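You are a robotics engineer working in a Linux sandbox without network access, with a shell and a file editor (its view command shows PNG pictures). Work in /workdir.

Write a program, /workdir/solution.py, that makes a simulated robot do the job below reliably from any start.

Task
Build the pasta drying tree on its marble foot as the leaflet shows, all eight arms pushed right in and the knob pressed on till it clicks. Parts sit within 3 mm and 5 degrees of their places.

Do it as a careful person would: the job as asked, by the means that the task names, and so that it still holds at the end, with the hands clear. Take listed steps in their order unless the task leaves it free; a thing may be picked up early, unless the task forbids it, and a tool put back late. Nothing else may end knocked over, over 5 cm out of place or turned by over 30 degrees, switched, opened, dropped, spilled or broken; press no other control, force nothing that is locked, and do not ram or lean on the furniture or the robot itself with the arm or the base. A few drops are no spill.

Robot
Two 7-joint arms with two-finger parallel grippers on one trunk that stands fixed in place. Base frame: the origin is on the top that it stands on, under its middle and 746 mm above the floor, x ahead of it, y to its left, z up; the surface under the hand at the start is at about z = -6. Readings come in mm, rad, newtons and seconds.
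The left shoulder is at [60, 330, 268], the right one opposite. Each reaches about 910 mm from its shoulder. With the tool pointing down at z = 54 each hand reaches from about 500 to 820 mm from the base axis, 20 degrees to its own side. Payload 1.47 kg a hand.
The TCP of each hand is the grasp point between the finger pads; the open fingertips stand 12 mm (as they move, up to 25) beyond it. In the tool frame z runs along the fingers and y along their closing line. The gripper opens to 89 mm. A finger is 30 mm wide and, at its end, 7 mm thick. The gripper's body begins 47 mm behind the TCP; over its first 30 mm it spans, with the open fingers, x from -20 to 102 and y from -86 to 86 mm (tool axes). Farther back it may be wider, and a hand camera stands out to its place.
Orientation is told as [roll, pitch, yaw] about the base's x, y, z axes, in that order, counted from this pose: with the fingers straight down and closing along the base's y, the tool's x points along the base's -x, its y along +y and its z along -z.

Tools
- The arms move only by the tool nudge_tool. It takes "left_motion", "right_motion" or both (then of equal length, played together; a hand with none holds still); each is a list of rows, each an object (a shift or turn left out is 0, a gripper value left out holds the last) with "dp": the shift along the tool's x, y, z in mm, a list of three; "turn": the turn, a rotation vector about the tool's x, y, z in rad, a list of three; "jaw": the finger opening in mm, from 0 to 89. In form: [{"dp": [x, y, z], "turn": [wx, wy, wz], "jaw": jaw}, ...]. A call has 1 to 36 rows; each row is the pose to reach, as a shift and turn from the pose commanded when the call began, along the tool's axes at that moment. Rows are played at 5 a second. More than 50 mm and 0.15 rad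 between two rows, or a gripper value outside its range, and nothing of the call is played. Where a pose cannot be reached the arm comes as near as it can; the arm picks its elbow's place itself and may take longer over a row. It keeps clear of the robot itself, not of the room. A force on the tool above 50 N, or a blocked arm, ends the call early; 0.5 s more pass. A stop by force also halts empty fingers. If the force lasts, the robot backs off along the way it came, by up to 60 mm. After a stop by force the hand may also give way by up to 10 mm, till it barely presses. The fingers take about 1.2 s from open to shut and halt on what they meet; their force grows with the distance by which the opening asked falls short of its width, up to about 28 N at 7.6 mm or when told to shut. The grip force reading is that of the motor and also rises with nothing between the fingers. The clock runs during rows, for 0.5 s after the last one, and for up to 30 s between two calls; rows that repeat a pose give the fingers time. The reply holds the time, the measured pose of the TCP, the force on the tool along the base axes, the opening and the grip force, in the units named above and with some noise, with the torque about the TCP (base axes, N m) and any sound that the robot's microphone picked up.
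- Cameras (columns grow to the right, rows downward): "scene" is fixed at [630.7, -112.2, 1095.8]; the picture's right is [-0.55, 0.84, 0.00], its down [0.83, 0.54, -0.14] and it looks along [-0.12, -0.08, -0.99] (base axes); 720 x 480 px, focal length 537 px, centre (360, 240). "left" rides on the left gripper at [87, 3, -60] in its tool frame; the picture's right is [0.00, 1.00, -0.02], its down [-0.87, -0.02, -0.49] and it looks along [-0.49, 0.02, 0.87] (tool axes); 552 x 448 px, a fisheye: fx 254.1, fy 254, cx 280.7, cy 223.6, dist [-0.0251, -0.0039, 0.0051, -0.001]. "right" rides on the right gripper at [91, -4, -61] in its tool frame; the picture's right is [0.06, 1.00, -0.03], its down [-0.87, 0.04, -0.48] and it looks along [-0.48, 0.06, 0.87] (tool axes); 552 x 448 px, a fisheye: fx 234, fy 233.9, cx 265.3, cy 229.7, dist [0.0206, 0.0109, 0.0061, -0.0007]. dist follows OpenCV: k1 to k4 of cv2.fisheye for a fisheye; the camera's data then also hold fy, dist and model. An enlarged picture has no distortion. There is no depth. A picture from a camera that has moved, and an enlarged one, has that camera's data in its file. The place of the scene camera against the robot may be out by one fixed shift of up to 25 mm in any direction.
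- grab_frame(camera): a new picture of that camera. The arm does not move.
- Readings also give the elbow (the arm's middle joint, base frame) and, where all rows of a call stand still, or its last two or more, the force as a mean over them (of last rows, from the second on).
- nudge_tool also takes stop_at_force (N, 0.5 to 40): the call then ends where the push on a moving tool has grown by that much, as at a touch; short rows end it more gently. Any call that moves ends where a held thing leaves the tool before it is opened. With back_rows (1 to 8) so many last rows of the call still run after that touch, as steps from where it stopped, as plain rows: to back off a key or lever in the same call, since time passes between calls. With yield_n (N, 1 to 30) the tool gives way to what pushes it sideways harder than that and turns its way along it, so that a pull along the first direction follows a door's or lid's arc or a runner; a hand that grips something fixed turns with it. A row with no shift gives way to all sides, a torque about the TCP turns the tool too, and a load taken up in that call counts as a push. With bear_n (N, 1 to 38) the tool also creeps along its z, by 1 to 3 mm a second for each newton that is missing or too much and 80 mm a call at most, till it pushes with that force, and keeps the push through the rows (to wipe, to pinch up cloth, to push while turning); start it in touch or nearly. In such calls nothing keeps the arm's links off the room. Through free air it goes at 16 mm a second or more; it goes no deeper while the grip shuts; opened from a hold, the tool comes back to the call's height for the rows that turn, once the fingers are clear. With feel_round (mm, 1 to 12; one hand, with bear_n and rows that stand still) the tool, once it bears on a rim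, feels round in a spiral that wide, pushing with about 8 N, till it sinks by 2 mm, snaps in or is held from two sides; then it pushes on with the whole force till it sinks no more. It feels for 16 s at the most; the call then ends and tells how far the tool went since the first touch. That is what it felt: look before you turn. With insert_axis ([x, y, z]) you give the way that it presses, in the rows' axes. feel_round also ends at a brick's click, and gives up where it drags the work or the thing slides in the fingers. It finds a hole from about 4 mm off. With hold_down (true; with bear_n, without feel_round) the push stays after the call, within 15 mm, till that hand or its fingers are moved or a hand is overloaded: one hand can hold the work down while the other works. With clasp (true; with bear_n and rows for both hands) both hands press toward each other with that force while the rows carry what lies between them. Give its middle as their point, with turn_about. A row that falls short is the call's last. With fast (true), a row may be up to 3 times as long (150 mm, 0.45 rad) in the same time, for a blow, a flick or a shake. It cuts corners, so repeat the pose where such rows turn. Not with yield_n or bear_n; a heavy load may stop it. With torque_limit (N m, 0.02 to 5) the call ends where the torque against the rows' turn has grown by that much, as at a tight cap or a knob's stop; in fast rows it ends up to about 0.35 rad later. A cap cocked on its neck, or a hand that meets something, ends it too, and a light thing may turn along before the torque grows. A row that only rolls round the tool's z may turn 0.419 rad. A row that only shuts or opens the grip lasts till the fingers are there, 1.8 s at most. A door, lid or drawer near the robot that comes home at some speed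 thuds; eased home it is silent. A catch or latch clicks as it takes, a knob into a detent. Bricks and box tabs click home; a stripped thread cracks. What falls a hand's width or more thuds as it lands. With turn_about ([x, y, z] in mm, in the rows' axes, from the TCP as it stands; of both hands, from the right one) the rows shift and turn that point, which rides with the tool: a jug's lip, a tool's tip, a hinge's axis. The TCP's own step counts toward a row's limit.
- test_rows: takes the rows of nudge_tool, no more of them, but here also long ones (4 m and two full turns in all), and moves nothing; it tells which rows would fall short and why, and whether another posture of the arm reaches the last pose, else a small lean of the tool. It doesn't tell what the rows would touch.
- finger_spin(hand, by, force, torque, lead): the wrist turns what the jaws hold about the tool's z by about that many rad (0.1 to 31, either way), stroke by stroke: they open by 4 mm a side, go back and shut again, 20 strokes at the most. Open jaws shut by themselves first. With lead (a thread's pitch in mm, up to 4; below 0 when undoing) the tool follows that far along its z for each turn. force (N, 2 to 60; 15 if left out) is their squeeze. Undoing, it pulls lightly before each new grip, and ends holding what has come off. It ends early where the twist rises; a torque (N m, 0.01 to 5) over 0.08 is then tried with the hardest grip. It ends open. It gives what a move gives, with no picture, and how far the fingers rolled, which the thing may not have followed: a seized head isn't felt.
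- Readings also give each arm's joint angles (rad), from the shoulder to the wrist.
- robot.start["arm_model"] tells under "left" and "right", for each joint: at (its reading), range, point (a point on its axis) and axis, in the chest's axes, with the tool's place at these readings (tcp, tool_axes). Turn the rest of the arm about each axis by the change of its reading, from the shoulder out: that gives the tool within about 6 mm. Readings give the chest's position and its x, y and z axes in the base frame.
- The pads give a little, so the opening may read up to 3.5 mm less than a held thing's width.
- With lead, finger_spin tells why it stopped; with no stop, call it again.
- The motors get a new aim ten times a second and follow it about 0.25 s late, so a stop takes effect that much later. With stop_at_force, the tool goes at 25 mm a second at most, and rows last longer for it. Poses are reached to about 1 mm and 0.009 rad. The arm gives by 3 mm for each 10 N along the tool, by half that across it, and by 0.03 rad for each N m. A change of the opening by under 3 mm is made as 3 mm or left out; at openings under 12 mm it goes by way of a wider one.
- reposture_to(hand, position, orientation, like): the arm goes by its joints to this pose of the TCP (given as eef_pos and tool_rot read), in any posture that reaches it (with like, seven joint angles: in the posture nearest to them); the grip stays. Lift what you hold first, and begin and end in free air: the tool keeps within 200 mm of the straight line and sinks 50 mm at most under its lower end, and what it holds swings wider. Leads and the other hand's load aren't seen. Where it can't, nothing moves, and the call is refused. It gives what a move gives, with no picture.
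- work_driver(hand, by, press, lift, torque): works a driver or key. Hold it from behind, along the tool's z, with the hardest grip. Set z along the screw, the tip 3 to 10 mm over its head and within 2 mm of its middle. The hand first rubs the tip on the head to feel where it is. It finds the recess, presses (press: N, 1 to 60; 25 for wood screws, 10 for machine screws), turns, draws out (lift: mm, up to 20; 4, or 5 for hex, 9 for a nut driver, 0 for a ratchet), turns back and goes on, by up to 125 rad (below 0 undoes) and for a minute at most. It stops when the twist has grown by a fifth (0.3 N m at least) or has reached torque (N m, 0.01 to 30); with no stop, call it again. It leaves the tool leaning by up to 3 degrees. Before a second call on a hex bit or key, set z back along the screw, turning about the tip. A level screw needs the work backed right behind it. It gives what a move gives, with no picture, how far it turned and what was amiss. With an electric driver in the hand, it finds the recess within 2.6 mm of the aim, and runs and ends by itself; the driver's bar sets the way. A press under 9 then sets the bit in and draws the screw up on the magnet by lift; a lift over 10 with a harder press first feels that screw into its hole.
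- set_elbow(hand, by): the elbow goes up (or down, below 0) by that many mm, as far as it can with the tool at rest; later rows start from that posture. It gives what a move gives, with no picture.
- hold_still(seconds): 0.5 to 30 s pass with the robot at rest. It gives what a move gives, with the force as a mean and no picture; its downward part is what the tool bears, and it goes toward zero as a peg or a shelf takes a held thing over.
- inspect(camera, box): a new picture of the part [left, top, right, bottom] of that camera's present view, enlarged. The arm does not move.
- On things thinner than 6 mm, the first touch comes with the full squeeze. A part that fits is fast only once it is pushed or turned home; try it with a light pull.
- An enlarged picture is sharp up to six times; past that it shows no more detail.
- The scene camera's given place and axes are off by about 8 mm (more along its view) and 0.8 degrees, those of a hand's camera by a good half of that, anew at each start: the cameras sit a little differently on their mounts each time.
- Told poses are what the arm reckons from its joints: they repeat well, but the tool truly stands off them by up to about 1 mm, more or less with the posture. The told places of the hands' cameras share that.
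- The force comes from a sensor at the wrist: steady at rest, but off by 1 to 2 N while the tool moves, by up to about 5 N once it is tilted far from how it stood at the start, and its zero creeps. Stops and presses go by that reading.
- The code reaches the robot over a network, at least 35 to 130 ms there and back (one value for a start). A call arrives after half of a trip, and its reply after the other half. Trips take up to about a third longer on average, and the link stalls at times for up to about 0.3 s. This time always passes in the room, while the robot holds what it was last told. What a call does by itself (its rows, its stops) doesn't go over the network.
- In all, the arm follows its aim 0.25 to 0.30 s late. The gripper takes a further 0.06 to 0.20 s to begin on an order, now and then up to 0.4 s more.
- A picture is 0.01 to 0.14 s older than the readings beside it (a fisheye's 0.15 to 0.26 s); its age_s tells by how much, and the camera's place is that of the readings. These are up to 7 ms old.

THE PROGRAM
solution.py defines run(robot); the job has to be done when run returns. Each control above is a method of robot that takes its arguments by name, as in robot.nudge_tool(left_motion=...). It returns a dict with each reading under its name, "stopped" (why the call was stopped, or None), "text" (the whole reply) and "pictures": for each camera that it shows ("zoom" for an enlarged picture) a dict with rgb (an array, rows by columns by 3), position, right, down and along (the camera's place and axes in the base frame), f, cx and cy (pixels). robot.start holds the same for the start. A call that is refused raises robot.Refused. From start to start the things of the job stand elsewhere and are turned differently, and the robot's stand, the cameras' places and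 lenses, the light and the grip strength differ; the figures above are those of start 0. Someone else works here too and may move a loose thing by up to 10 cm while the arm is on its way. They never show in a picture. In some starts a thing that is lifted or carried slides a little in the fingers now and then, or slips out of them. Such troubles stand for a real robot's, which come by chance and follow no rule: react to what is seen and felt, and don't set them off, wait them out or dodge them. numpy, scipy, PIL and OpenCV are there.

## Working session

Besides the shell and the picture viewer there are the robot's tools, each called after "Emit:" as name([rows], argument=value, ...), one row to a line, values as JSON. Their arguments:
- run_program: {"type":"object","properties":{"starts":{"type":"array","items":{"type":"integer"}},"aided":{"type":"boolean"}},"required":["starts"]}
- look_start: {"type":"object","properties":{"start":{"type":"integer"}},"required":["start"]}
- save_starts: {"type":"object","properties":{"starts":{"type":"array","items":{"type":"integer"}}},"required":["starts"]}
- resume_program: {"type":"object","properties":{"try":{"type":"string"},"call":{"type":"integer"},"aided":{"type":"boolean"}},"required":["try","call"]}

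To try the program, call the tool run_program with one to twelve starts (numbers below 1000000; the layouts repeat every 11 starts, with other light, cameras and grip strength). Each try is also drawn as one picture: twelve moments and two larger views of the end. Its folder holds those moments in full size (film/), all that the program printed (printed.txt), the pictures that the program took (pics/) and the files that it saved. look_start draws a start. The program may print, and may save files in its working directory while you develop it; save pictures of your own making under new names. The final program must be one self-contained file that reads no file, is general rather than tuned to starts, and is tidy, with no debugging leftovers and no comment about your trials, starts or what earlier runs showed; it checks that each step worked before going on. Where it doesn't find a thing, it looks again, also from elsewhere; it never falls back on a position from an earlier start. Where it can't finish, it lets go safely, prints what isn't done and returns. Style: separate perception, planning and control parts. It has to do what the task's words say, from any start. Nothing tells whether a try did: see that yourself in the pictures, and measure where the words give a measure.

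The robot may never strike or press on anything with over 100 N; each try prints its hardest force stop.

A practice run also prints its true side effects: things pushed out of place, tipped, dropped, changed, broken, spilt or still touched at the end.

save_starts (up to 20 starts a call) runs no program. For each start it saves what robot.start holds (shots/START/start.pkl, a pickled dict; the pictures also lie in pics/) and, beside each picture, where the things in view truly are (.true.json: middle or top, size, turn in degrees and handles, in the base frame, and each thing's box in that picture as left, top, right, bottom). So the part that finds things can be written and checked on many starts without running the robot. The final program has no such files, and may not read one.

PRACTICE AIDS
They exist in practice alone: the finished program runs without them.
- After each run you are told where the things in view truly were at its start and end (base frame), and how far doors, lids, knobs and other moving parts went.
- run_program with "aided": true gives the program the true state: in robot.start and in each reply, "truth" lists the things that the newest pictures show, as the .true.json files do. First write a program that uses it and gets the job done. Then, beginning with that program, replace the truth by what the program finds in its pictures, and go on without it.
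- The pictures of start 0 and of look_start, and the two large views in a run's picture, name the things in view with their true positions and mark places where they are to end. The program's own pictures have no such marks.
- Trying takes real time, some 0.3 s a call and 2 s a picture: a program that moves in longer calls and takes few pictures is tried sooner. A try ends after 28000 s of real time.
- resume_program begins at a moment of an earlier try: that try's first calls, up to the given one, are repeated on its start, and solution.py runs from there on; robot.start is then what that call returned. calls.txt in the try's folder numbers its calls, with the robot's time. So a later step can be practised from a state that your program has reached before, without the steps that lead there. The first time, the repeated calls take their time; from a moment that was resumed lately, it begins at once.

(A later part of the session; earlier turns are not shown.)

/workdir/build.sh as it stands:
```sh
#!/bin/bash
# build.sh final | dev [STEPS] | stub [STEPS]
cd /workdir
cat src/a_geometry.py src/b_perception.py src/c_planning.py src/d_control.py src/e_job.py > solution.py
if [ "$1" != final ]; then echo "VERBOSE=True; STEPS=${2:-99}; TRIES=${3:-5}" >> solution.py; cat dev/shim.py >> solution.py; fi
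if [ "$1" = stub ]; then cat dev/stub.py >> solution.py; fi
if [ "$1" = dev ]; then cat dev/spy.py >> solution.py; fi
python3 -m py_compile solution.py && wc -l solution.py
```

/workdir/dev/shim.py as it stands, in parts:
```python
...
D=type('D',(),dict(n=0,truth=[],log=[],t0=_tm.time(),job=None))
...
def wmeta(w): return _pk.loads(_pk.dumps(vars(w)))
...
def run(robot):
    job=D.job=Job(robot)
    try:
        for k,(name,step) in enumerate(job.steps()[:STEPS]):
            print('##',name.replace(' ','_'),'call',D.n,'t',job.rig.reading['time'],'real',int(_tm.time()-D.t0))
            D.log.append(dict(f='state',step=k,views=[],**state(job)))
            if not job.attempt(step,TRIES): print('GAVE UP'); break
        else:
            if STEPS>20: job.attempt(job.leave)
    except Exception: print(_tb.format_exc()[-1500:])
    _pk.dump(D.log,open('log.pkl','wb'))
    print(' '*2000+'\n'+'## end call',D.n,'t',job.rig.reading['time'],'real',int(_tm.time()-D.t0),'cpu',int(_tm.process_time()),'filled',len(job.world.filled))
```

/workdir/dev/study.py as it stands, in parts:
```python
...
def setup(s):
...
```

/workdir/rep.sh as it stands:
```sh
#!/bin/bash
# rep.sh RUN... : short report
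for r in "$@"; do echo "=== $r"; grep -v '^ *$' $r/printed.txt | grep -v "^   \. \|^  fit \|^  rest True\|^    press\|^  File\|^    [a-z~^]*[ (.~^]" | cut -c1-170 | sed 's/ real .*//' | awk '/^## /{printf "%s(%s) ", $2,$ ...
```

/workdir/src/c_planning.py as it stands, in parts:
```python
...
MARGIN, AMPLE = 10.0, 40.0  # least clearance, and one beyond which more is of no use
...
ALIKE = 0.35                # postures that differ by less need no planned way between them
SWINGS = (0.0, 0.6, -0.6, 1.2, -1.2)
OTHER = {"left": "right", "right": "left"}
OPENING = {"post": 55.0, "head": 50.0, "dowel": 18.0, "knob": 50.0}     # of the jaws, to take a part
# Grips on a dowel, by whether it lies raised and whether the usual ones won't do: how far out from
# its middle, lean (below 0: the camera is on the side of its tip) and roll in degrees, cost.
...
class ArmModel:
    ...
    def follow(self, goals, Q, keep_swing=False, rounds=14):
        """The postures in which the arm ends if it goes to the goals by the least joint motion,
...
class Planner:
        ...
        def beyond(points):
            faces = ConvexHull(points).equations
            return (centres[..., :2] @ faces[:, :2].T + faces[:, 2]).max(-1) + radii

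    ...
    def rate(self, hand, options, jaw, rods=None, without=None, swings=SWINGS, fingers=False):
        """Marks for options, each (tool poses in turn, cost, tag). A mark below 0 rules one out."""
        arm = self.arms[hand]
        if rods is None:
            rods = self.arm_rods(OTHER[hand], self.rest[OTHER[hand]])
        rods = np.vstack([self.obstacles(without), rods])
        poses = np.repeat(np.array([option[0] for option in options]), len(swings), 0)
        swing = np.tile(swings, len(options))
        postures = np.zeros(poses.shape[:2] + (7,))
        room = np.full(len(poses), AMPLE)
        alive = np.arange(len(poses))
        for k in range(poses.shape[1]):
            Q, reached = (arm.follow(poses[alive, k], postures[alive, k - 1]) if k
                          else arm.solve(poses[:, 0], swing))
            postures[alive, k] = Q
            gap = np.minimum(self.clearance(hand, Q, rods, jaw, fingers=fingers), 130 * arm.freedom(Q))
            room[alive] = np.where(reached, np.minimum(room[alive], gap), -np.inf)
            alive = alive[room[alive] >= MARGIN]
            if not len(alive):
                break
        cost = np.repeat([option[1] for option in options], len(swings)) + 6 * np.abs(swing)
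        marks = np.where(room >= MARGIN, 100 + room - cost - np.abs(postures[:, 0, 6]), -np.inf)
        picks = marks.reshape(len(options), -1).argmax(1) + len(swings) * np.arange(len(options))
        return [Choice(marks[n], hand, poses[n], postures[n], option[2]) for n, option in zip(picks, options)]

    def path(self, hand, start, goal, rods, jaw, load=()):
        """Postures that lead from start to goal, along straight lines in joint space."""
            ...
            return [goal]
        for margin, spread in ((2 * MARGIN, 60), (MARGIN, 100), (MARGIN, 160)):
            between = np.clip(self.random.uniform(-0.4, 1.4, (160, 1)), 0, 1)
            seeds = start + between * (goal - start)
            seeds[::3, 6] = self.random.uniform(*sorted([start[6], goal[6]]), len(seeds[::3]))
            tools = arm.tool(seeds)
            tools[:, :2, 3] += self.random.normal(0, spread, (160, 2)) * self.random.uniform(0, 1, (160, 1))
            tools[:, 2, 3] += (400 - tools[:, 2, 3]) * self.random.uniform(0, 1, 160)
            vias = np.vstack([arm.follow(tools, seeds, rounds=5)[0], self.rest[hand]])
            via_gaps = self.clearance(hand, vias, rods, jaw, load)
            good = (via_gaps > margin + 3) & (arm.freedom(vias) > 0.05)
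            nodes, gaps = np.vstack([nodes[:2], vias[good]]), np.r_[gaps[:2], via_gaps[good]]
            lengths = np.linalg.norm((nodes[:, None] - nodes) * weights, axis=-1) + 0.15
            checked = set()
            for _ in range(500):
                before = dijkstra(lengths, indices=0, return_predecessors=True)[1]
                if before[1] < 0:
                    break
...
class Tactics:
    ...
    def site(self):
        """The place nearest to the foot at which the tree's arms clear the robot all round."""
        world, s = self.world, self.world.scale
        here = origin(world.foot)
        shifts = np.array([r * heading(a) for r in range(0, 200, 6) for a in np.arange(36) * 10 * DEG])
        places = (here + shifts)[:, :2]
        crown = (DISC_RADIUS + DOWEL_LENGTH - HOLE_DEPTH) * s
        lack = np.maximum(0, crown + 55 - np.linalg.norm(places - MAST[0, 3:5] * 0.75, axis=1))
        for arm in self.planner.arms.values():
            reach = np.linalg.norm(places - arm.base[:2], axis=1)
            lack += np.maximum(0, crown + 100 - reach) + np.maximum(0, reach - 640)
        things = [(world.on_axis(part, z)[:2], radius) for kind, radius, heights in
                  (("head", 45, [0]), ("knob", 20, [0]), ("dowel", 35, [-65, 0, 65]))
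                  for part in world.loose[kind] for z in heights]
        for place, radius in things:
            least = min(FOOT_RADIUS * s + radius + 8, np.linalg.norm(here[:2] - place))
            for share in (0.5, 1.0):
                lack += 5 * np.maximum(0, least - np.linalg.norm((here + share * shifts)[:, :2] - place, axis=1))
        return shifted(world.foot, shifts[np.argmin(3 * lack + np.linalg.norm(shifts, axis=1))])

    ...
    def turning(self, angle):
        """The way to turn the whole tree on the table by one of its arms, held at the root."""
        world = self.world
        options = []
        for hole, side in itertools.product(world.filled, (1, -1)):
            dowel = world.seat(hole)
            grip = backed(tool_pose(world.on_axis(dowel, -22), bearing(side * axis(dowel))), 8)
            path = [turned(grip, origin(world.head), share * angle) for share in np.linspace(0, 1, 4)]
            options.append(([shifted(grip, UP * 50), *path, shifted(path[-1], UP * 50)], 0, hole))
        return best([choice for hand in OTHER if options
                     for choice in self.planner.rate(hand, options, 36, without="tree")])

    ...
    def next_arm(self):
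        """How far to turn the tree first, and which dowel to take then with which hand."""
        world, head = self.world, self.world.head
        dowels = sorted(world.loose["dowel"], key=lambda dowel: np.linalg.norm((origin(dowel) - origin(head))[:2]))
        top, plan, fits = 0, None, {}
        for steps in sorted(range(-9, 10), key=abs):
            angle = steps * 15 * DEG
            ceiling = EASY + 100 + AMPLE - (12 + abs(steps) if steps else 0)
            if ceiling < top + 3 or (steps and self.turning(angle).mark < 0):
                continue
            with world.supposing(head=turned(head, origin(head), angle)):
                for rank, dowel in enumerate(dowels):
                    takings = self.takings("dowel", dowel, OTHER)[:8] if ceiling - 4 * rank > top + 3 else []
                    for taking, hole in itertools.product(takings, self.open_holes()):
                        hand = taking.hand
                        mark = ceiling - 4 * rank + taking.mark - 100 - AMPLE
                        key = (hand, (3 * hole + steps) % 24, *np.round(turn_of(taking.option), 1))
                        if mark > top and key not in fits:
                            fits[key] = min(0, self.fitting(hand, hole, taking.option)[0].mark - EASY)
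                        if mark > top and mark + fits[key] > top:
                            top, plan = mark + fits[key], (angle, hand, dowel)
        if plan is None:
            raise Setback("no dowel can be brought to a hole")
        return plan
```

```bash
cd /workdir && sed -i '1s|.*|import pickle,time,sys; sys.path.insert(0,"/workdir")|' dev/study.py; export OMP_NUM_THREADS=1 OPENBLAS_NUM_THREADS=1; (python3 dev/study3.py 0 3 > /tmp/a.txt 2>&1 & python3 dev/study3.py 4 8 7 > /tmp/b.txt 2>&1; wait); cat /tmp/a.txt /tmp/b.txt; python3 -c "
exec(open('dev/study.py').read().split('if __name__')[0])
st,w,pl=setup(3)
for h in OTHER: a=pl.arms[h]; print(a.low,a.high,a.sense,pl.rest[h])"
```

```text
L 0 [5, 5] drag 48 post 138 head 140 knob 131 | l39/23 tl39/23 tl39/23 tl35/23 l21/23 tr36/9 tr39/9 no dowel can be brought to a hole {0, 1, 2, 3, 4, 5, 6}
    [ 644.  -260.    10.3] [('right', 139), ('right', 131), ('right', 125), ('right', 118), ('right', 113)]
[140, 140, 140, 140, 140, 140, 140, 140, 140, 140, 140, 140, 140, 140, 140, 140, 140, 140, 140]
time 16.1
L 3 [5, 5] drag 29 post 138 head 104 knob 114 | r40/24 l39/36 l34/26 tr40/34 l37/19 tl29/36['X', 'X', 1] 
    [273.  372.    8.6] [-1.55 -0.64  1.2   2.6   0.62  1.29 -0.3 ] [-1.45 -0.57  1.18  2.69  0.62  1.17 -0.26] [ 2.12 -1.08  0.    2.79 -0.24  1.47 -1.38] [36.53] [30.71 42.3 ]
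tl29/19 tl29/19 time 42.3
L 4 [5, 5] drag 30 post 137 head 92 knob 107 | r40/35 tl39/38 l34/18 tr37/37 tl32/24 tl31/38['X', 'X', 1] 
    [213. 403.  13.] [-1.58 -1.08  1.2   2.71  0.75  1.49 -0.88] [-1.52 -1.06  1.23  2.8   0.8   1.41 -0.87] [ 2.08 -0.93  0.    2.7  -0.24  1.44 -1.26] [39.03] [33.   41.68]
tl32/35[1, 'X', 1] 
    [203. 446.  13.] [-1.71 -0.98  1.2   2.69  0.68  1.38 -0.95] [-1.67 -0.95  1.23  2.79  0.71  1.29 -0.95] [ 0.96 -0.65 -0.6   2.46 -0.12  1.31  1.32] [42.85] [42.26 41.68]
tl32/38['X', 'X', 1] 
    [188. 511.  13.] [-1.87 -0.8   1.2   2.67  0.53  1.19 -1.07] [-1.85 -0.74  1.21  2.76  0.52  1.07 -1.06] [ 2.08 -0.93  0.    2.7  -0.24  1.44 -1.26] [60.84] [59.65 41.68]
time 60.9
L 8 [5, 5] drag 42 post 137 head 122 knob 127 | r37/31 l35/24 tr36/23 tl35/24 r30/5 tl35/18 tl35/24 tr18/23[2, 'X', 1] 
    [ 208. -333.    9.] [-0.29 -0.55  0.    2.88  0.13  1.14  0.27] [-0.26 -0.56  0.01  2.98  0.15  1.06  0.28] [ 2.84 -1.39 -0.6   2.75 -0.83  1.8  -1.26] [68.88] [33.67 43.24]
time 34.4
L 7 [5, 5] drag 0 post 138 head 140 knob 140 | r40/25 l40/25 tr34/22 l39/26 r25/21 l28/25 tr38/22 l-9/22 time 7.2
[-3.05 -2.02 -3.05 -0.05 -3.05 -1.66 -3.05] [3.05 2.06 3.05 3.16 3.05 3.11 3.05] -1.0 [-0.07 -0.35  0.    1.99  0.    1.51 -0.07]
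[-3.05 -2.02 -3.05 -0.05 -3.05 -1.66 -3.05] [3.05 2.06 3.05 3.16 3.05 3.11 3.05] 1.0 [-0.07 -0.35  0.    1.99  0.    1.51 -0.07]
```

```bash
cd /workdir && python3 - <<'E'
import sys; sys.path.insert(0,'dev'); from ed import *
sub('c',"crown + 100 - reach","crown + 130 - reach")
sub('c',"range(-9, 10), key=abs","range(-12, 13), key=abs")
sub('c',"for share in np.linspace(0, 1, 4)]","for share in np.linspace(0, 1, 5)]")
sub('c',"""            vias = np.vstack([arm.follow(tools, seeds, rounds=5)[0], self.rest[hand]])
""","""            raised = seeds[:100] + self.random.normal(0, spread / 500, (100, 7))
            raised[:, 1:6] += (self.rest[hand] - seeds[:100])[:, 1:6] * self.random.uniform(0.2, 1.1, (100, 1))
            vias = np.vstack([arm.follow(tools, seeds, rounds=5)[0], raised, self.rest[hand]])
""")
sub('c',"""        cost = np.repeat([option[1] for option in options], len(swings)) + 6 * np.abs(swing)
        marks = np.where(room >= MARGIN, 100 + room - cost - np.abs(postures[:, 0, 6]), -np.inf)
""","""        cost = np.repeat([option[1] for option in options], len(swings))
        cost = cost + np.maximum(0, np.abs(postures[:, 0] - COMFORT[0]) - COMFORT[1]) @ COMFORT[2]
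        marks = np.where(room >= MARGIN, 100 + room - cost, -np.inf)
""")
sub('c',"SWINGS = (0.0, 0.6, -0.6, 1.2, -1.2)\n","""SWINGS = (0.0, 0.6, -0.6, 1.2, -1.2)
# For each joint: the middle and half the width of its comfortable range, and the cost of a radian beyond.
COMFORT = np.array([(0, 0.4, 0, 0, 0, 0, 0), (1.4, 1.2, 0, 0, 0, 0, 0), (12, 15, 6, 0, 0, 0, 1)])
""")
E
export OMP_NUM_THREADS=1 OPENBLAS_NUM_THREADS=1; (python3 dev/study3.py 0 3 1 2 5 > /tmp/a.txt 2>&1 & python3 dev/study3.py 4 8 7 6 9 10 > /tmp/b.txt 2>&1; wait); cat /tmp/a.txt /tmp/b.txt
```

```text
L 0 [5, 5] drag 77 post 138 head 140 knob 132 | l39/23 tl39/16 tl39/16 tl35/23 l13/36 tr31/20 tr31/20 tr25/20 time 17.1
L 3 [5, 5] drag 36 post 138 head 104 knob 113 | r40/35 l39/26 tl35/28 tr40/31 l33/28 tl36/26 tl36/26 tl33/35 time 10.6
L 1 [5, 5] drag 0 post 138 head 140 knob 131 | r40/26 l38/26 tr40/15 tr34/26 tr36/19 tr38/26 tr38/26 tr33/15 time 14.9
L 2 [5, 5] drag 0 post 138 head 140 knob 140 | r40/15 tr34/23 l21/37 tr35/23 r36/15 tr16/23 tr38/23 tr16/23 time 21.5
L 5 [5, 5] drag 0 post 138 head 140 knob 137 | l40/21 tr32/13 tl40/18 tr32/13 l40/18 tl40/21 tr12/13 tr10/13 time 11.5
L 4 [5, 5] drag 54 post 137 head 91 knob 101 | l37/37 l39/26 tr40/37 tr37/32 l31/37 l34/26 tl40/35 tl31/35 time 8.6
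L 8 [5, 5] drag 42 post 137 head 121 knob 127 | r37/31 l35/24 tr36/30 tr35/30 tl35/24 r26/31 tl35/24 tr19/33 time 15.3
L 7 [5, 5] drag 0 post 138 head 140 knob 140 | r40/25 l40/25 tr34/22 l39/26 r25/21 l28/25 tr38/22 l-9/22 time 8.2
L 6 [5, 5] drag 0 post 138 head 140 knob 140 | l38/32 r40/-0 tr38/32 l39/33 r30/33 l39/32 tl39/23 r38/11 time 5.1
L 9 [5, 5] drag 0 post 138 head 140 knob 115 | l40/34 r39/21 tl35/33 tl39/23 r34/11 l25/35 tr34/18 tr37/18 time 7.1
L 10 [5, 5] drag 0 post 138 head 133 knob 126 | r39/27 l39/27 tr38/26 l39/27 tr40/27 l30/30 tr30/26 tr28/27 time 8.8
```

```bash
cd /workdir && ls runs/027_start0 runs/027_start0/film; du -sh runs; df -h /workdir | tail -1; python3 - <<'E'
import sys; sys.path.insert(0,'dev'); from ed import *
sub('/workdir/dev/shim.py',"    _pk.dump(D.log","""    try: D.log.append(dict(f='end',views=[],truth=sum([robot.grab_frame(camera=c).get('truth') or [] for c in('scene','left','right')],[]),world=wmeta(job.world)))
    except Exception: pass
    _pk.dump(D.log""")
E
./build.sh dev 99 4
```

```text
runs/027_start0:
calls.txt
film
film.png
log.pkl
pics
printed.txt
solution.py

runs/027_start0/film:
00_0s.png
01_19s.png
02_30s.png
03_48s.png
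04_67s.png
05_78s.png
06_95s.png
07_108s.png
08_132s.png
09_158s.png
10_177s.png
11_197s.png
462M	runs
/dev/vda        252G  2.0G   80G   3% /
2034 solution.py
```

Emit:
run_program(starts=[0,1,2,3,4,7,8,10], aided=true)

```text
start 0: the program ran to its end; ended at 1049 s after 678 calls; force stops 0; side effects: none; picture: runs/028_start0/film.png
truly, at the start (base frame, mm): marble foot middle [251.0, -212.0, 6.0], turned 47.0 degrees; square post middle [446.0, -97.0, 6.0], turned -110.0 degrees; round head middle [377.0, -333.0, 31.0], turned 96.0 degrees; dowel arm middle [644.0, -260.0, 11.0], turned -110.0 degrees; dowel arm middle [606.0, -247.0, 11.0], turned -110.0 degrees; dowel arm middle [568.0, -233.0, 11.0], turned -110.0 degrees; dowel arm middle [541.0, -230.0, 11.0], turned -110.0 degrees; dowel arm middle [304.0, -15.0, 11.0], turned -125.0 degrees; dowel arm middle [271.0, 8.0, 11.0], turned -125.0 degrees; dowel arm middle [238.0, 31.0, 11.0], turned -125.0 degrees; dowel arm middle [205.0, 55.0, 11.0], turned -125.0 degrees; green knob middle [125.0, -48.0, 8.0], turned -172.0 degrees; dowel rest middle [255.0, 20.0, 2.0], turned 145.0 degrees; leaflet middle [333.0, -643.0, 129.0], turned 135.0 degrees; dowel rest middle [587.0, -240.0, 2.0], turned 160.0 degrees
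truly, at the end (base frame, mm): marble foot middle [319.0, -196.0, 6.0], turned -136.0 degrees; square post middle [318.0, -196.0, 86.0], turned 44.0 degrees; round head middle [318.0, -197.0, 190.0], turned -45.0 degrees; dowel arm middle [316.0, -289.0, 197.0], turned 88.0 degrees; dowel arm middle [226.0, -195.0, 196.0], turned -1.0 degrees; dowel arm middle [320.0, -104.0, 196.0], turned -91.0 degrees; dowel arm middle [254.0, -129.0, 195.0], turned -47.0 degrees; dowel arm middle [250.0, -260.0, 194.0], turned 43.0 degrees; dowel arm middle [382.0, -264.0, 195.0], turned -47.0 degrees; dowel arm middle [386.0, -133.0, 195.0], turned 43.0 degrees; dowel arm middle [412.0, -197.0, 195.0], turned 180.0 degrees; green knob middle [318.0, -197.0, 231.0], turned 122.0 degrees; leaflet middle [333.0, -643.0, 129.0], turned 135.0 degrees; dowel rest middle [587.0, -240.0, 2.0], turned 160.0 degrees
9999999999996 4.245054279225258 False
   . 672 set_knob nud l 1043.4 [ 318.3 -195.9  319.3] F [ 0.6  0.4 -0.6] M [-0.07, 0.09, 0.0] o 0.0  
   . 673 park rep l 1044.8 [404.8 -31.3 369.3] F [ 0.4  0.7 -0.8] M [-0.1, 0.07, -0.01] o 0.0 dq 0.00 
   . 674 park rep l 1046.2 [465.8 173.  377.2] F [ 0.6  0.5 -0.4] M [-0.08, 0.1, 0.01] o 0.0 dq 0.01 
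   . 675 park rep l 1048.3 [430.5 355.8 369.6] F [ 0.7  0.5 -0.7] M [-0.07, 0.11, 0.01] o 0.0 dq 0.00 
                                                                                                                                                                                                                                                                                                                                                                                                                                                                                                                                                                                                                                                                                                                                                                                                                                                                                                                                                                                                                                                                                                                                                                                                                                                                                                                                                                                                                                                                                                                                                                                                                                                                                                                                                                                                                                                                                                                                                                                                                                                                                
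## end call 675 t 1048.3 real 1704 cpu 45 filled 8

start 1: the program ran to its end; ended at 336 s after 232 calls; force stops 0; side effects: none; picture: runs/028_start1/film.png
truly, at the start (base frame, mm): marble foot middle [394.0, -92.0, 4.0], turned -12.0 degrees; square post middle [498.0, 45.0, 4.0], turned 29.0 degrees; round head middle [555.0, -356.0, 28.0], turned 164.0 degrees; dowel arm middle [758.0, -275.0, 5.0], turned -145.0 degrees; dowel arm middle [736.0, -242.0, 8.0], turned -145.0 degrees; dowel arm middle [713.0, -209.0, 8.0], turned -145.0 degrees; dowel arm middle [690.0, -176.0, 5.0], turned -145.0 degrees; dowel arm middle [237.0, 22.0, 8.0], turned -127.0 degrees; dowel arm middle [198.0, 47.0, 8.0], turned -120.0 degrees; dowel arm middle [163.0, 67.0, 8.0], turned -120.0 degrees; dowel arm middle [127.0, 87.0, 8.0], turned -120.0 degrees; green knob middle [289.0, -32.0, 5.0], turned 138.0 degrees; dowel rest middle [180.0, 57.0, 0.0], turned 150.0 degrees; leaflet middle [449.0, -616.0, 123.0], turned 140.0 degrees
truly, at the end (base frame, mm): marble foot middle [394.0, -92.0, 4.0], turned -12.0 degrees; square post middle [394.0, -92.0, 83.0], turned -103.0 degrees; round head middle [394.0, -92.0, 188.0], turned -103.0 degrees; dowel arm middle [758.0, -275.0, 5.0], turned -145.0 degrees; dowel arm middle [736.0, -242.0, 8.0], turned -145.0 degrees; dowel arm middle [713.0, -209.0, 8.0], turned -145.0 degrees; dowel arm middle [690.0, -176.0, 5.0], turned -145.0 degrees; dowel arm middle [237.0, 21.0, 8.0], turned -128.0 degrees; dowel arm middle [198.0, 47.0, 8.0], turned -120.0 degrees; dowel arm middle [163.0, 68.0, 8.0], turned -120.0 degrees; dowel arm middle [128.0, 88.0, 8.0], turned -120.0 degrees; green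 knob middle [567.0, -361.0, 5.0], turned -2.0 degrees; dowel rest middle [180.0, 58.0, 0.0], turned 150.0 degrees
.1] M [-0.24, -0.26, 0.16] o 55.7  
   . 227 locate nud r 330.9 [271.   63.8 105.4] F [-2.2  1.2 -1.1] M [-0.24, -0.24, 0.15] o 55.7  
  fit locate dowel n [226, 228] mark 0.86 at [237.4  21.4   8. ] moved [-0.1 -0.  -0.2] [-0.   0.1  3.5] err [ 0.4  0.4 -0. ] yaw 0.2 tilt 89.8/0
  fit   colour 0.63 True
   . 229 take nud r 333.3 [254.2  42.6  51.5] F [-2.1  1.3 -1.3] M [-0.24, -0.25, 0.15] o 17.7  
Setback: the left arm has no free way.
GAVE UP
                                                                                                                                                                                                                                                                                                                                                                                                                                                                                                                                                                                                                                                                                                                                                                                                                                                                                                                                                                                                                                                                                                                                                                                                                                                                                                                                                                                                                                                                                                                                                                                                                                                                                                                                                                                                                                                                                                           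                                                                                                                                                                     
## end call 229 t 333.3 real 486 cpu 28 filled 0

start 2: the program ran to its end; ended at 930 s after 610 calls; force stops 0; side effects: none; picture: runs/028_start2/film.png
truly, at the start (base frame, mm): marble foot middle [366.0, -98.0, 6.0], turned 26.0 degrees; square post middle [376.0, 114.0, 6.0], turned 41.0 degrees; round head middle [484.0, -317.0, 30.0], turned 143.0 degrees; dowel arm middle [678.0, -294.0, 10.0], turned -135.0 degrees; dowel arm middle [664.0, -272.0, 10.0], turned -135.0 degrees; dowel arm middle [623.0, -239.0, 10.0], turned -135.0 degrees; dowel arm middle [595.0, -211.0, 10.0], turned -135.0 degrees; dowel arm middle [224.0, 126.0, 10.0], turned -139.0 degrees; dowel arm middle [198.0, 156.0, 10.0], turned -139.0 degrees; dowel arm middle [172.0, 186.0, 10.0], turned -139.0 degrees; dowel arm middle [138.0, 232.0, 6.0], turned -145.0 degrees; green knob middle [182.0, -158.0, 8.0], turned 26.0 degrees; dowel rest middle [636.0, -253.0, 2.0], turned 135.0 degrees; leaflet middle [335.0, -579.0, 124.0], turned 128.0 degrees; dowel rest middle [185.0, 171.0, 2.0], turned 131.0 degrees
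truly, at the end (base frame, mm): marble foot middle [364.0, -87.0, 6.0], turned -61.0 degrees; square post middle [364.0, -87.0, 84.0], turned 121.0 degrees; round head middle [364.0, -87.0, 185.0], turned 123.0 degrees; dowel arm middle [453.0, -104.0, 191.0], turned -10.0 degrees; dowel arm middle [381.0, 2.0, 191.0], turned 80.0 degrees; dowel arm middle [313.0, -12.0, 191.0], turned 125.0 degrees; dowel arm middle [289.0, -138.0, 189.0], turned -145.0 degrees; dowel arm middle [439.0, -36.0, 190.0], turned -145.0 degrees; dowel arm middle [414.0, -162.0, 191.0], turned 124.0 degrees; dowel arm middle [275.0, -70.0, 190.0], turned -10.0 degrees; dowel arm middle [138.0, 232.0, 6.0], turned -145.0 degrees; green knob middle [357.0, 153.0, 8.0], turned 112.0 degrees; dowel rest middle [185.0, 171.0, 2.0], turned 131.0 degrees
01, 104.65], 'orientation': [-0.0, -0.15, -2.53], 'like': [0.59, 1.05, 1.2, 1.44, -0.85, 1.37, 1.21]} [0.653, 0.906, 1.052, 1.436, -0.665, 1.325, 1.127]
   . 601 close_in nud r 929.5 [169.4 256.3 121.2] F [-1.   0.8  0.2] M [-0.11, -0.15, 0.04] o 55.6  ["right hand out of reach, approached as far as the arm can: row 1 (row 1: the arm would meet the robot's body; short by 17.0 mm and 0.0 rad)"]
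Setback: the right hand was held up (None).
GAVE UP
                                                                                                                                                                                                                                                                                                                                                                                                                                                                                                                                                                                                                                                                                                                                                                                                                                                                                                                                                                                                                                                                                                                                                                                                                                                                                                                                                                                                                                                                                                                                                                                                                                                                                                                                                                                                                                                                                                                                                                                                                                                                                
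## end call 601 t 929.5 real 1490 cpu 48 filled 7

start 3: the program ran to its end; ended at 196 s after 162 calls; force stops 0; side effects: none; picture: runs/028_start3/film.png
truly, at the start (base frame, mm): marble foot middle [165.0, 62.0, 4.0], turned 83.0 degrees; square post middle [379.0, 41.0, 4.0], turned -169.0 degrees; round head middle [48.0, -147.0, 31.0], turned 154.0 degrees; dowel arm middle [274.0, -226.0, 9.0], turned -165.0 degrees; dowel arm middle [258.0, -185.0, 9.0], turned -165.0 degrees; dowel arm middle [247.0, -143.0, 9.0], turned -165.0 degrees; dowel arm middle [235.0, -101.0, 9.0], turned -165.0 degrees; dowel arm middle [295.0, 334.0, 9.0], turned -148.0 degrees; dowel arm middle [273.0, 372.0, 9.0], turned -148.0 degrees; dowel arm middle [250.0, 409.0, 9.0], turned -148.0 degrees; dowel arm middle [227.0, 446.0, 9.0], turned -148.0 degrees; green knob middle [-41.0, 201.0, 6.0], turned 27.0 degrees; dowel rest middle [261.0, 390.0, 0.0], turned 122.0 degrees; dowel rest middle [252.0, -164.0, 0.0], turned 105.0 degrees
truly, at the end (base frame, mm): marble foot middle [203.0, 48.0, 4.0], turned 53.0 degrees; square post middle [203.0, 48.0, 90.0], turned 143.0 degrees; round head middle [48.0, -147.0, 31.0], turned 154.0 degrees; dowel arm middle [274.0, -226.0, 9.0], turned -165.0 degrees; dowel arm middle [258.0, -185.0, 9.0], turned -165.0 degrees; dowel arm middle [247.0, -143.0, 9.0], turned -165.0 degrees; dowel arm middle [235.0, -101.0, 9.0], turned -165.0 degrees; dowel arm middle [295.0, 334.0, 9.0], turned -148.0 degrees; dowel arm middle [273.0, 372.0, 9.0], turned -148.0 degrees; dowel arm middle [250.0, 409.0, 9.0], turned -148.0 degrees; dowel arm middle [227.0, 446.0, 9.0], turned -148.0 degrees; green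 knob middle [-41.0, 201.0, 6.0], turned 27.0 degrees; leaflet middle [-169.0, -121.0, 129.0], turned 88.0 degrees; dowel rest middle [252.0, -164.0, 0.0], turned 105.0 degrees
, -145.71, 168.03], 'orientation': [0.0, -0.0, -2.09], 'like': [1.0, 0.11, 0.6, 2.12, -0.07, 0.94, 2.69]} [0.738, 0.026, 0.834, 2.147, -0.014, 0.972, 2.628]
   . 150 close_in nud l 195.9 [  59.6 -132.3  186.5] F [0.2 0.  0.4] M [-0.02, 0.02, -0.01] o 88.8  ['left hand out of reach, approached as far as the arm can: row 1 (row 1: the arm would meet the other arm; short by 24.0 mm and 0.017 rad)']
Setback: the left hand was held up (None).
GAVE UP
                                                                                                                                                                                                                                                                                                                                                                                                                                                                                                                                                                                                                                                                                                                                                                                                                                                                                                                                                                                                                                                                                                                                                                                                                                                                                                                                                                                                                                                                                                                                                                                                                                                                                                                                                                                                                                             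                                                                                                                                                                                                                                   
## end call 150 t 195.9 real 288 cpu 16 filled 0

start 4: the program ran to its end; ended at 743 s after 500 calls; force stops 0; side effects: none; picture: runs/028_start4/film.png
truly, at the start (base frame, mm): marble foot middle [171.0, 89.0, 9.0], turned -89.0 degrees; square post middle [335.0, 194.0, 9.0], turned 178.0 degrees; round head middle [32.0, -130.0, 36.0], turned 96.0 degrees; dowel arm middle [236.0, -218.0, 14.0], turned -169.0 degrees; dowel arm middle [228.0, -174.0, 14.0], turned -169.0 degrees; dowel arm middle [219.0, -130.0, 14.0], turned -169.0 degrees; dowel arm middle [211.0, -87.0, 14.0], turned -169.0 degrees; dowel arm middle [223.0, 359.0, 14.0], turned -167.0 degrees; dowel arm middle [213.0, 403.0, 14.0], turned -167.0 degrees; dowel arm middle [203.0, 446.0, 14.0], turned -167.0 degrees; dowel arm middle [188.0, 511.0, 9.0], turned -173.0 degrees; green knob middle [-4.0, 190.0, 11.0], turned 62.0 degrees; dowel rest middle [224.0, -152.0, 5.0], turned 101.0 degrees; dowel rest middle [208.0, 424.0, 5.0], turned 103.0 degrees
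truly, at the end (base frame, mm): marble foot middle [209.0, 71.0, 9.0], turned -15.0 degrees; square post middle [209.0, 71.0, 97.0], turned -104.0 degrees; round head middle [209.0, 70.0, 212.0], turned -14.0 degrees; dowel arm middle [309.0, 48.0, 216.0], turned 168.0 degrees; dowel arm middle [232.0, 171.0, 217.0], turned -102.0 degrees; dowel arm middle [184.0, -29.0, 218.0], turned 75.0 degrees; dowel arm middle [110.0, 98.0, 217.0], turned 164.0 degrees; dowel arm middle [156.0, 158.0, 217.0], turned -59.0 degrees; dowel arm middle [122.0, 17.0, 219.0], turned 32.0 degrees; dowel arm middle [203.0, 446.0, 14.0], turned -167.0 degrees; dowel arm middle [188.0, 510.0, 9.0], turned -173.0 degrees; green knob middle [-4.0, 190.0, 11.0], turned 62.0 degrees; dowel rest middle [224.0, -152.0, 5.0], turned 101.0 degrees
let_go nud l 722.7 [287.2  54.1 224.5] F [ 0.4  0.4 -0.2] M [-0.02, 0.06, 0.0] o 29.9  
   . 496 let_go nud l 724.0 [286.3  53.5 274.6] F [0.3 0.2 0. ] M [-0.02, 0.05, -0.01] o 29.9  
Setback: the left arm has no free way.
   . 497 draw_back nud l 730.5 [286.7  54.3 334.8] F [ 0.3 -0.1 -0.1] M [0.04, 0.06, -0.01] o 29.9  
Setback: the left arm has no free way.
Setback: the left arm has no free way.
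Setback: the left arm has no free way.
GAVE UP
                                                                                                                                                                                                                                                                                                                                                                                                                                                                                                                                                                                                                                                                                                                                                                                                                                                                                                                                                                                                                                                                                                                                                                                                                                                                                                                                                                                                                                                                                                                                                                                                                                                                                                                                                                                                                                                                                                                                                                                                                                                                                
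## end call 497 t 730.5 real 1271 cpu 53 filled 6

start 7: the program ran to its end; ended at 938 s after 625 calls; force stops 0; side effects: none; picture: runs/028_start7/film.png
truly, at the start (base frame, mm): marble foot middle [431.0, -69.0, 9.0], turned 162.0 degrees; square post middle [520.0, 50.0, 9.0], turned 47.0 degrees; round head middle [416.0, -339.0, 34.0], turned -69.0 degrees; dowel arm middle [681.0, -183.0, 13.0], turned -128.0 degrees; dowel arm middle [649.0, -158.0, 13.0], turned -128.0 degrees; dowel arm middle [618.0, -134.0, 13.0], turned -128.0 degrees; dowel arm middle [587.0, -109.0, 13.0], turned -128.0 degrees; dowel arm middle [225.0, 162.0, 11.0], turned -96.0 degrees; dowel arm middle [186.0, 167.0, 13.0], turned -96.0 degrees; dowel arm middle [146.0, 171.0, 13.0], turned -96.0 degrees; dowel arm middle [107.0, 175.0, 10.0], turned -96.0 degrees; green knob middle [203.0, -2.0, 11.0], turned 63.0 degrees; dowel rest middle [634.0, -146.0, 5.0], turned 142.0 degrees; leaflet middle [316.0, -494.0, 128.0], turned 138.0 degrees; dowel rest middle [165.0, 165.0, 5.0], turned 152.0 degrees
truly, at the end (base frame, mm): marble foot middle [433.0, -74.0, 9.0], turned 87.0 degrees; square post middle [434.0, -74.0, 88.0], turned 176.0 degrees; round head middle [434.0, -74.0, 191.0], turned -95.0 degrees; dowel arm middle [491.0, -146.0, 197.0], turned -52.0 degrees; dowel arm middle [363.0, -133.0, 196.0], turned 40.0 degrees; dowel arm middle [424.0, -165.0, 196.0], turned -97.0 degrees; dowel arm middle [342.0, -65.0, 196.0], turned -6.0 degrees; dowel arm middle [525.0, -84.0, 195.0], turned -7.0 degrees; dowel arm middle [443.0, 18.0, 197.0], turned 84.0 degrees; dowel arm middle [504.0, -15.0, 197.0], turned 40.0 degrees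; dowel arm middle [107.0, 175.0, 10.0], turned -95.0 degrees; green knob middle [203.0, -2.0, 11.0], turned 63.0 degrees; dowel rest middle [166.0, 165.0, 5.0], turned 152.0 degrees; leaflet middle [316.0, -494.0, 128.0], turned 138.0 degrees; semolina crock middle [-269.0, -7.0, 65.0], turned 145.0 degrees
 [ 0.2 -0.1 -0.2] M [-0.04, 0.02, 0.03] o 18.3  
   . 621 grasp nud l 936.8 [108.1 154.1  33.2] F [0.1 0.2 1.5] M [-0.02, 0.03, 0.02] o 18.3  ["stopped in row 9 (left hand): the force on the tool changed by as much as was asked; the commanded pose now lies on the row's line, as far along as th"]
   . 622 ease nud l 938.1 [107.9 154.   34.3] F [0.1 0.2 0.1] M [-0.02, 0.0, 0.02] o 18.3  
Setback: the fingers met something above the dowel.
GAVE UP
                                                                                                                                                                                                                                                                                                                                                                                                                                                                                                                                                                                                                                                                                                                                                                                                                                                                                                                                                                                                                                                                                                                                                                                                                                                                                                                                                                                                                                                                                                                                                                                                                                                                                                         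                                                                                                                                                                                                                                                                                                                                                                       
## end call 622 t 938.1 real 1559 cpu 51 filled 7

start 8: the program ran to its end; ended at 902 s after 570 calls; force stops 0; side effects: none; picture: runs/028_start8/film.png
truly, at the start (base frame, mm): marble foot middle [158.0, 18.0, 5.0], turned 85.0 degrees; square post middle [325.0, 115.0, 5.0], turned 158.0 degrees; round head middle [85.0, -130.0, 31.0], turned -32.0 degrees; dowel arm middle [208.0, -333.0, 9.0], turned 144.0 degrees; dowel arm middle [233.0, -299.0, 9.0], turned 144.0 degrees; dowel arm middle [258.0, -265.0, 9.0], turned 144.0 degrees; dowel arm middle [283.0, -232.0, 9.0], turned 144.0 degrees; dowel arm middle [363.0, 278.0, 9.0], turned -162.0 degrees; dowel arm middle [350.0, 318.0, 9.0], turned -162.0 degrees; dowel arm middle [337.0, 358.0, 9.0], turned -162.0 degrees; dowel arm middle [324.0, 398.0, 9.0], turned -162.0 degrees; green knob middle [195.0, 220.0, 6.0], turned -131.0 degrees; dowel rest middle [245.0, -282.0, 1.0], turned 54.0 degrees; dowel rest middle [344.0, 338.0, 1.0], turned 108.0 degrees
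truly, at the end (base frame, mm): marble foot middle [189.0, 7.0, 5.0], turned -106.0 degrees; square post middle [189.0, 7.0, 88.0], turned -16.0 degrees; round head middle [189.0, 7.0, 196.0], turned 75.0 degrees; dowel arm middle [208.0, -333.0, 9.0], turned 143.0 degrees; dowel arm middle [104.0, -40.0, 203.0], turned 29.0 degrees; dowel arm middle [237.0, -77.0, 201.0], turned 120.0 degrees; dowel arm middle [161.0, -86.0, 200.0], turned -107.0 degrees; dowel arm middle [95.0, 32.0, 201.0], turned 165.0 degrees; dowel arm middle [282.0, -21.0, 200.0], turned 163.0 degrees; dowel arm middle [212.0, 101.0, 201.0], turned -103.0 degrees; dowel arm middle [272.0, 57.0, 202.0], turned -149.0 degrees; green knob middle [425.0, 226.0, 6.0], turned -80.0 degrees; leaflet middle [-165.0, -300.0, 125.0], turned 82.0 degrees; dowel rest middle [246.0, -282.0, 1.0], turned 53.0 degrees
 [-0.2 -0.3  0.2] M [0.05, -0.03, 0.04] o 50.0  
   . 566 let_go nud l 866.8 [189.    7.9 291.5] F [-0.1 -0.1  0.4] M [0.04, 0.0, 0.04] o 50.0  
## arm_8 call 566 t 866.8 real 1453
Setback: the right arm has no free way.
   . 567 draw_back nud r 877.7 [  3.2 -96.4 327. ] F [ 0.1 -0.3  0.3] M [0.08, 0.01, -0.01] o 0.0  
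Setback: the right arm has no free way.
Setback: the right arm has no free way.
Setback: the right arm has no free way.
GAVE UP
                                                                                                                                                                                                                                                                                                                                                                                                                                                                                                                                                                                                                                                                                                                                                                                                                                                                                                                                                                                                                                                                                                                                                                                                                                                                                                                                                                                                                                                                                                                                                                                                                                                                                                                                                                                                                                                                                                                                                                                                                                                                                
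## end call 567 t 877.7 real 1520 cpu 88 filled 7

start 10: the program ran to its end; ended at 913 s after 600 calls; force stops 0; side effects: none; picture: runs/028_start10/film.png
truly, at the start (base frame, mm): marble foot middle [349.0, -126.0, 7.0], turned 162.0 degrees; square post middle [446.0, -14.0, 7.0], turned -92.0 degrees; round head middle [333.0, -391.0, 32.0], turned 139.0 degrees; dowel arm middle [601.0, -298.0, 11.0], turned -155.0 degrees; dowel arm middle [578.0, -265.0, 11.0], turned -155.0 degrees; dowel arm middle [561.0, -228.0, 11.0], turned -155.0 degrees; dowel arm middle [546.0, -183.0, 11.0], turned -163.0 degrees; dowel arm middle [229.0, 46.0, 11.0], turned -163.0 degrees; dowel arm middle [217.0, 85.0, 11.0], turned -163.0 degrees; dowel arm middle [214.0, 126.0, 11.0], turned -163.0 degrees; dowel arm middle [194.0, 162.0, 11.0], turned -163.0 degrees; green knob middle [114.0, -166.0, 8.0], turned -125.0 degrees; leaflet middle [327.0, -605.0, 127.0], turned 142.0 degrees; dowel rest middle [569.0, -246.0, 3.0], turned 115.0 degrees; dowel rest middle [211.0, 104.0, 3.0], turned 107.0 degrees
truly, at the end (base frame, mm): marble foot middle [350.0, -140.0, 7.0], turned -110.0 degrees; square post middle [350.0, -140.0, 87.0], turned -21.0 degrees; round head middle [350.0, -140.0, 191.0], turned -113.0 degrees; dowel arm middle [263.0, -172.0, 198.0], turned -160.0 degrees; dowel arm middle [438.0, -107.0, 196.0], turned -160.0 degrees; dowel arm middle [317.0, -52.0, 198.0], turned -69.0 degrees; dowel arm middle [546.0, -183.0, 11.0], turned -163.0 degrees; dowel arm middle [436.0, -176.0, 197.0], turned 157.0 degrees; dowel arm middle [265.0, -100.0, 196.0], turned -25.0 degrees; dowel arm middle [389.0, -55.0,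 197.0], turned -115.0 degrees; dowel arm middle [311.0, -224.0, 196.0], turned 65.0 degrees; green knob middle [127.0, -149.0, 8.0], turned 12.0 degrees; dowel rest middle [569.0, -246.0, 3.0], turned 115.0 degrees
up with the dowel.
   . 595 draw_back nud r 903.1 [ 579.6 -173.   111.2] F [-0.6 -0.  -0.3] M [0.05, -0.08, 0.03] o 17.6  
Setback: no hand can take the dowel.
   . 596 draw_back nud r 907.0 [ 590.8 -168.9  169.4] F [-0.7  0.1 -0.4] M [0.03, -0.1, 0.04] o 17.6  
Setback: no hand can take the dowel.
   . 597 draw_back nud r 910.8 [ 602.9 -165.5  227.4] F [-0.7  0.3 -0.3] M [-0.02, -0.1, 0.05] o 17.6  
Setback: no hand can take the dowel.
GAVE UP
                                                                                                                                                                                                                                                                                                                                                                                                                                                                                                                                                                                                                                                                                                                                                                                                                                                                                                                                                                                                                                                                                                                                                                                                                                                                                                                                                                                                                                                                                                                                                                                                                                                                                                                                                                                                       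                                                                                                                                                                                                                                                                         
## end call 597 t 910.8 real 1470 cpu 58 filled 7
```

```bash
cd /workdir; ./rep.sh runs/028_* | cut -c1-200 | grep -v calib; grep -h "twist\|knob" runs/028_start0/printed.txt | tail -40 | cut -c1-200
```

```text
=== runs/028_start0
raising_the_hands(0) finding_the_foot(6) 
finding_the_parts(58) the_post(87) the_head(112) laying_the_knob_ready(142) arm_1(165) arm_2(216) arm_3(278) arm_4(342) arm_5(401) arm_6(453) arm_7(507) arm_8(568) 
   Setback: the dowel is not where it was.
the_knob(640) end(675) 
=== runs/028_start1
raising_the_hands(0) finding_the_foot(6) 
finding_the_parts(59) the_post(80) the_head(140) laying_the_knob_ready(168) arm_1(189) 
     rest False 0.21 0.22
   Setback: the rest came up with the dowel.
   Setback: the left arm has no free way.
   Setback: the left arm has no free way.
   Setback: the left arm has no free way.
   GAVE UP
end(229) 
=== runs/028_start10
raising_the_hands(0) finding_the_foot(6) 
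finding_the_parts(59) the_post(87) the_head(122) laying_the_knob_ready(148) arm_1(171) arm_2(227) arm_3(281) arm_4(341) arm_5(390) arm_6(444) arm_7(505) arm_8(567) 
     rest False -0.17 0.12
   Setback: the rest came up with the dowel.
   Setback: no hand can take the dowel.
   Setback: no hand can take the dowel.
   Setback: no hand can take the dowel.
   GAVE UP
end(597) 
=== runs/028_start2
raising_the_hands(0) finding_the_foot(6) 
finding_the_parts(59) the_post(83) the_head(134) laying_the_knob_ready(162) arm_1(185) arm_2(237) arm_3(289) arm_4(351) arm_5(402) arm_6(456) arm_7(517) arm_8(578) 
   Setback: the right hand was held up (None).
   Setback: the right hand was held up (None).
   Setback: the right hand was held up (None).
   Setback: the right hand was held up (None).
   GAVE UP
end(601) 
=== runs/028_start3
raising_the_hands(0) finding_the_foot(6) 
finding_the_parts(53) the_post(100) the_head(134) 
   Setback: the left hand was held up (None).
   Setback: the left hand was held up (None).
   Setback: the left hand was held up (None).
   Setback: the left hand was held up (None).
   GAVE UP
end(150) 
=== runs/028_start4
raising_the_hands(0) finding_the_foot(6) 
finding_the_parts(54) the_post(68) the_head(103) laying_the_knob_ready(131) arm_1(131) arm_2(183) arm_3(240) arm_4(301) arm_5(370) arm_6(424) arm_7(486) 
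   Setback: the left arm has no free way.
   Setback: the left arm has no free way.
   Setback: the left arm has no free way.
   Setback: the left arm has no free way.
   GAVE UP
end(497) 
=== runs/028_start7
raising_the_hands(0) finding_the_foot(7) 
finding_the_parts(60) the_post(84) the_head(146) laying_the_knob_ready(170) arm_1(170) arm_2(223) arm_3(276) arm_4(348) arm_5(403) arm_6(462) arm_7(515) arm_8(577) 
   Setback: the fingers met something above the dowel.
   Setback: the fingers met something above the dowel.
   Setback: the fingers met something above the dowel.
   Setback: the fingers met something above the dowel.
   GAVE UP
end(622) 
=== runs/028_start8
raising_the_hands(0) finding_the_foot(6) 
finding_the_parts(51) the_post(74) the_head(107) laying_the_knob_ready(137) 
   Setback: the knob is not where it was.
arm_1(171) arm_2(222) arm_3(276) arm_4(335) arm_5(393) arm_6(454) arm_7(510) arm_8(566) 
   Setback: the right arm has no free way.
   Setback: the right arm has no free way.
   Setback: the right arm has no free way.
   Setback: the right arm has no free way.
   GAVE UP
end(567) 
  fit collect knob n [64] mark 0.39 at [126.7 -45.8  -5.3] moved [-3.3 -8.3 -0.3] [-0.   0.   0.7] err [1.7 2.2 0.5] yaw 62.0 tilt 0.0/0
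  fit collect knob n [82] mark 0.64 at [124.1 -51.4  -5.3] moved [-8.4 -1.4 -0.3] [-0.1  0.1 -4. ] err [-0.9 -3.4  0.5] yaw 58.1 tilt 0.1/0
  fit collect knob n [87] mark 0.62 at [125.  -49.5  -5.1] moved [-7.5  3.  -0.1] [-0.2 -0.  -6.6] err [ 0.  -1.5  0.8] yaw 93.0 tilt 0.2/0
## laying_the_knob_ready call 142 t 198.5 real 294
  fit locate knob n [149, 151] mark 0.58 at [124.6 -47.9  -4.9] moved [-0.4  1.6  0.2] [ 0.4 -0.1 -6.6] err [-0.4  0.   1. ] yaw -113.2 tilt 0.5/0
  fit check_hold knob n [160] mark 0.65 at [424.3 100.7  62.1] moved [-4.3  0.2  1.7] [11.3 11.7  0.2] err [0.1 1.  0.4] yaw -44.4 tilt 16.1/0
   . 636 twist nud r 979.9 [ 317.7 -196.5  232.1] F [ 0.5 -0.3  0.2] M [0.15, 0.04, 0.04] o 28.8  ['stopped in row 6 (right hand): the torque grew by the amount asked; the commanded pose is now the me
    twist [2.4] [0.1 0.  0. ]
   . 637 twist nud r 982.9 [ 318.  -196.2  232. ] F [-0.2 -0.5  0.1] M [0.11, -0.03, -0.04] o 28.8  ['stopped in row 13 (right hand): the torque grew by the amount asked; the commanded pose is now the
    twist [ 2.4 -5. ] [ 0.1 -0.  -0. ]
## the_knob call 640 t 987.8 real 1611
  fit locate knob n [646, 648] mark 0.56 at [420.1 104.4  -5.7] moved [ 3.4 -3.7 -0.7] [ 0.3 -0.  -0.8] err [-0.9  0.3  0.2] yaw -92.6 tilt 0.3/0
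  fit check_hold knob n [658] mark 0.83 at [ 316.5 -192.6  266.3] moved [-2.6 -0.1  1.2] [1.3 1.4 0.1] err [-1.4  1.9 -0.9] yaw -72.4 tilt 2.1/0
    knob short 4.653077842605654
   . 663 set_knob nud l 1028.4 [ 318.2 -195.8  283.3] F [ 0.7  0.2 -0.5] M [-0.03, 0.14, 0.01] o 0.0  
   . 664 set_knob nud l 1030.8 [ 319.3 -197.6  274.5] F [ 0.6  1.5 10.8] M [-0.03, 0.15, -0.01] o 0.0  
    knob 11.27 5.145054279225235 False
   . 665 set_knob nud l 1032.3 [ 318.8 -196.9  274. ] F [ 0.6  1.7 16.5] M [0.01, 0.18, -0.01] o 0.0  
    knob 17.05 4.645054279225235 False
   . 666 set_knob nud l 1033.7 [ 318.4 -196.6  273.9] F [ 0.9  1.9 22.3] M [0.01, 0.18, -0.01] o 0.0  
    knob 22.790000000000003 4.545054279225212 False
   . 667 set_knob nud l 1035.2 [ 318.8 -196.7  273.8] F [ 0.3  2.  28.1] M [0.05, 0.18, -0.03] o 0.0  
    knob 28.610000000000003 4.445054279225246 False
   . 668 set_knob nud l 1036.6 [ 318.6 -197.5  273.6] F [ 0.   2.7 32.9] M [0.08, 0.12, -0.01] o 0.0  
    knob 33.36 4.245054279225258 False
   . 669 set_knob nud l 1038.1 [ 318.6 -196.4  273.7] F [ 0.   1.8 36.5] M [0.05, 0.14, -0.04] o 0.0  
    knob 37.019999999999996 4.345054279225224 False
   . 670 set_knob nud l 1039.3 [ 318.8 -196.6  273.7] F [ 0.1  1.7 38.9] M [0.06, 0.15, -0.04] o 0.0  
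    knob 39.419999999999995 4.345054279225224 False
   . 671 set_knob nud l 1040.6 [ 318.8 -196.7  273.6] F [ 0.2  1.2 40.1] M [0.1, 0.16, -0.04] o 0.0  
    knob 40.589999999999996 4.245054279225258 False
   . 672 set_knob nud l 1043.4 [ 318.3 -195.9  319.3] F [ 0.6  0.4 -0.6] M [-0.07, 0.09, 0.0] o 0.0  
```

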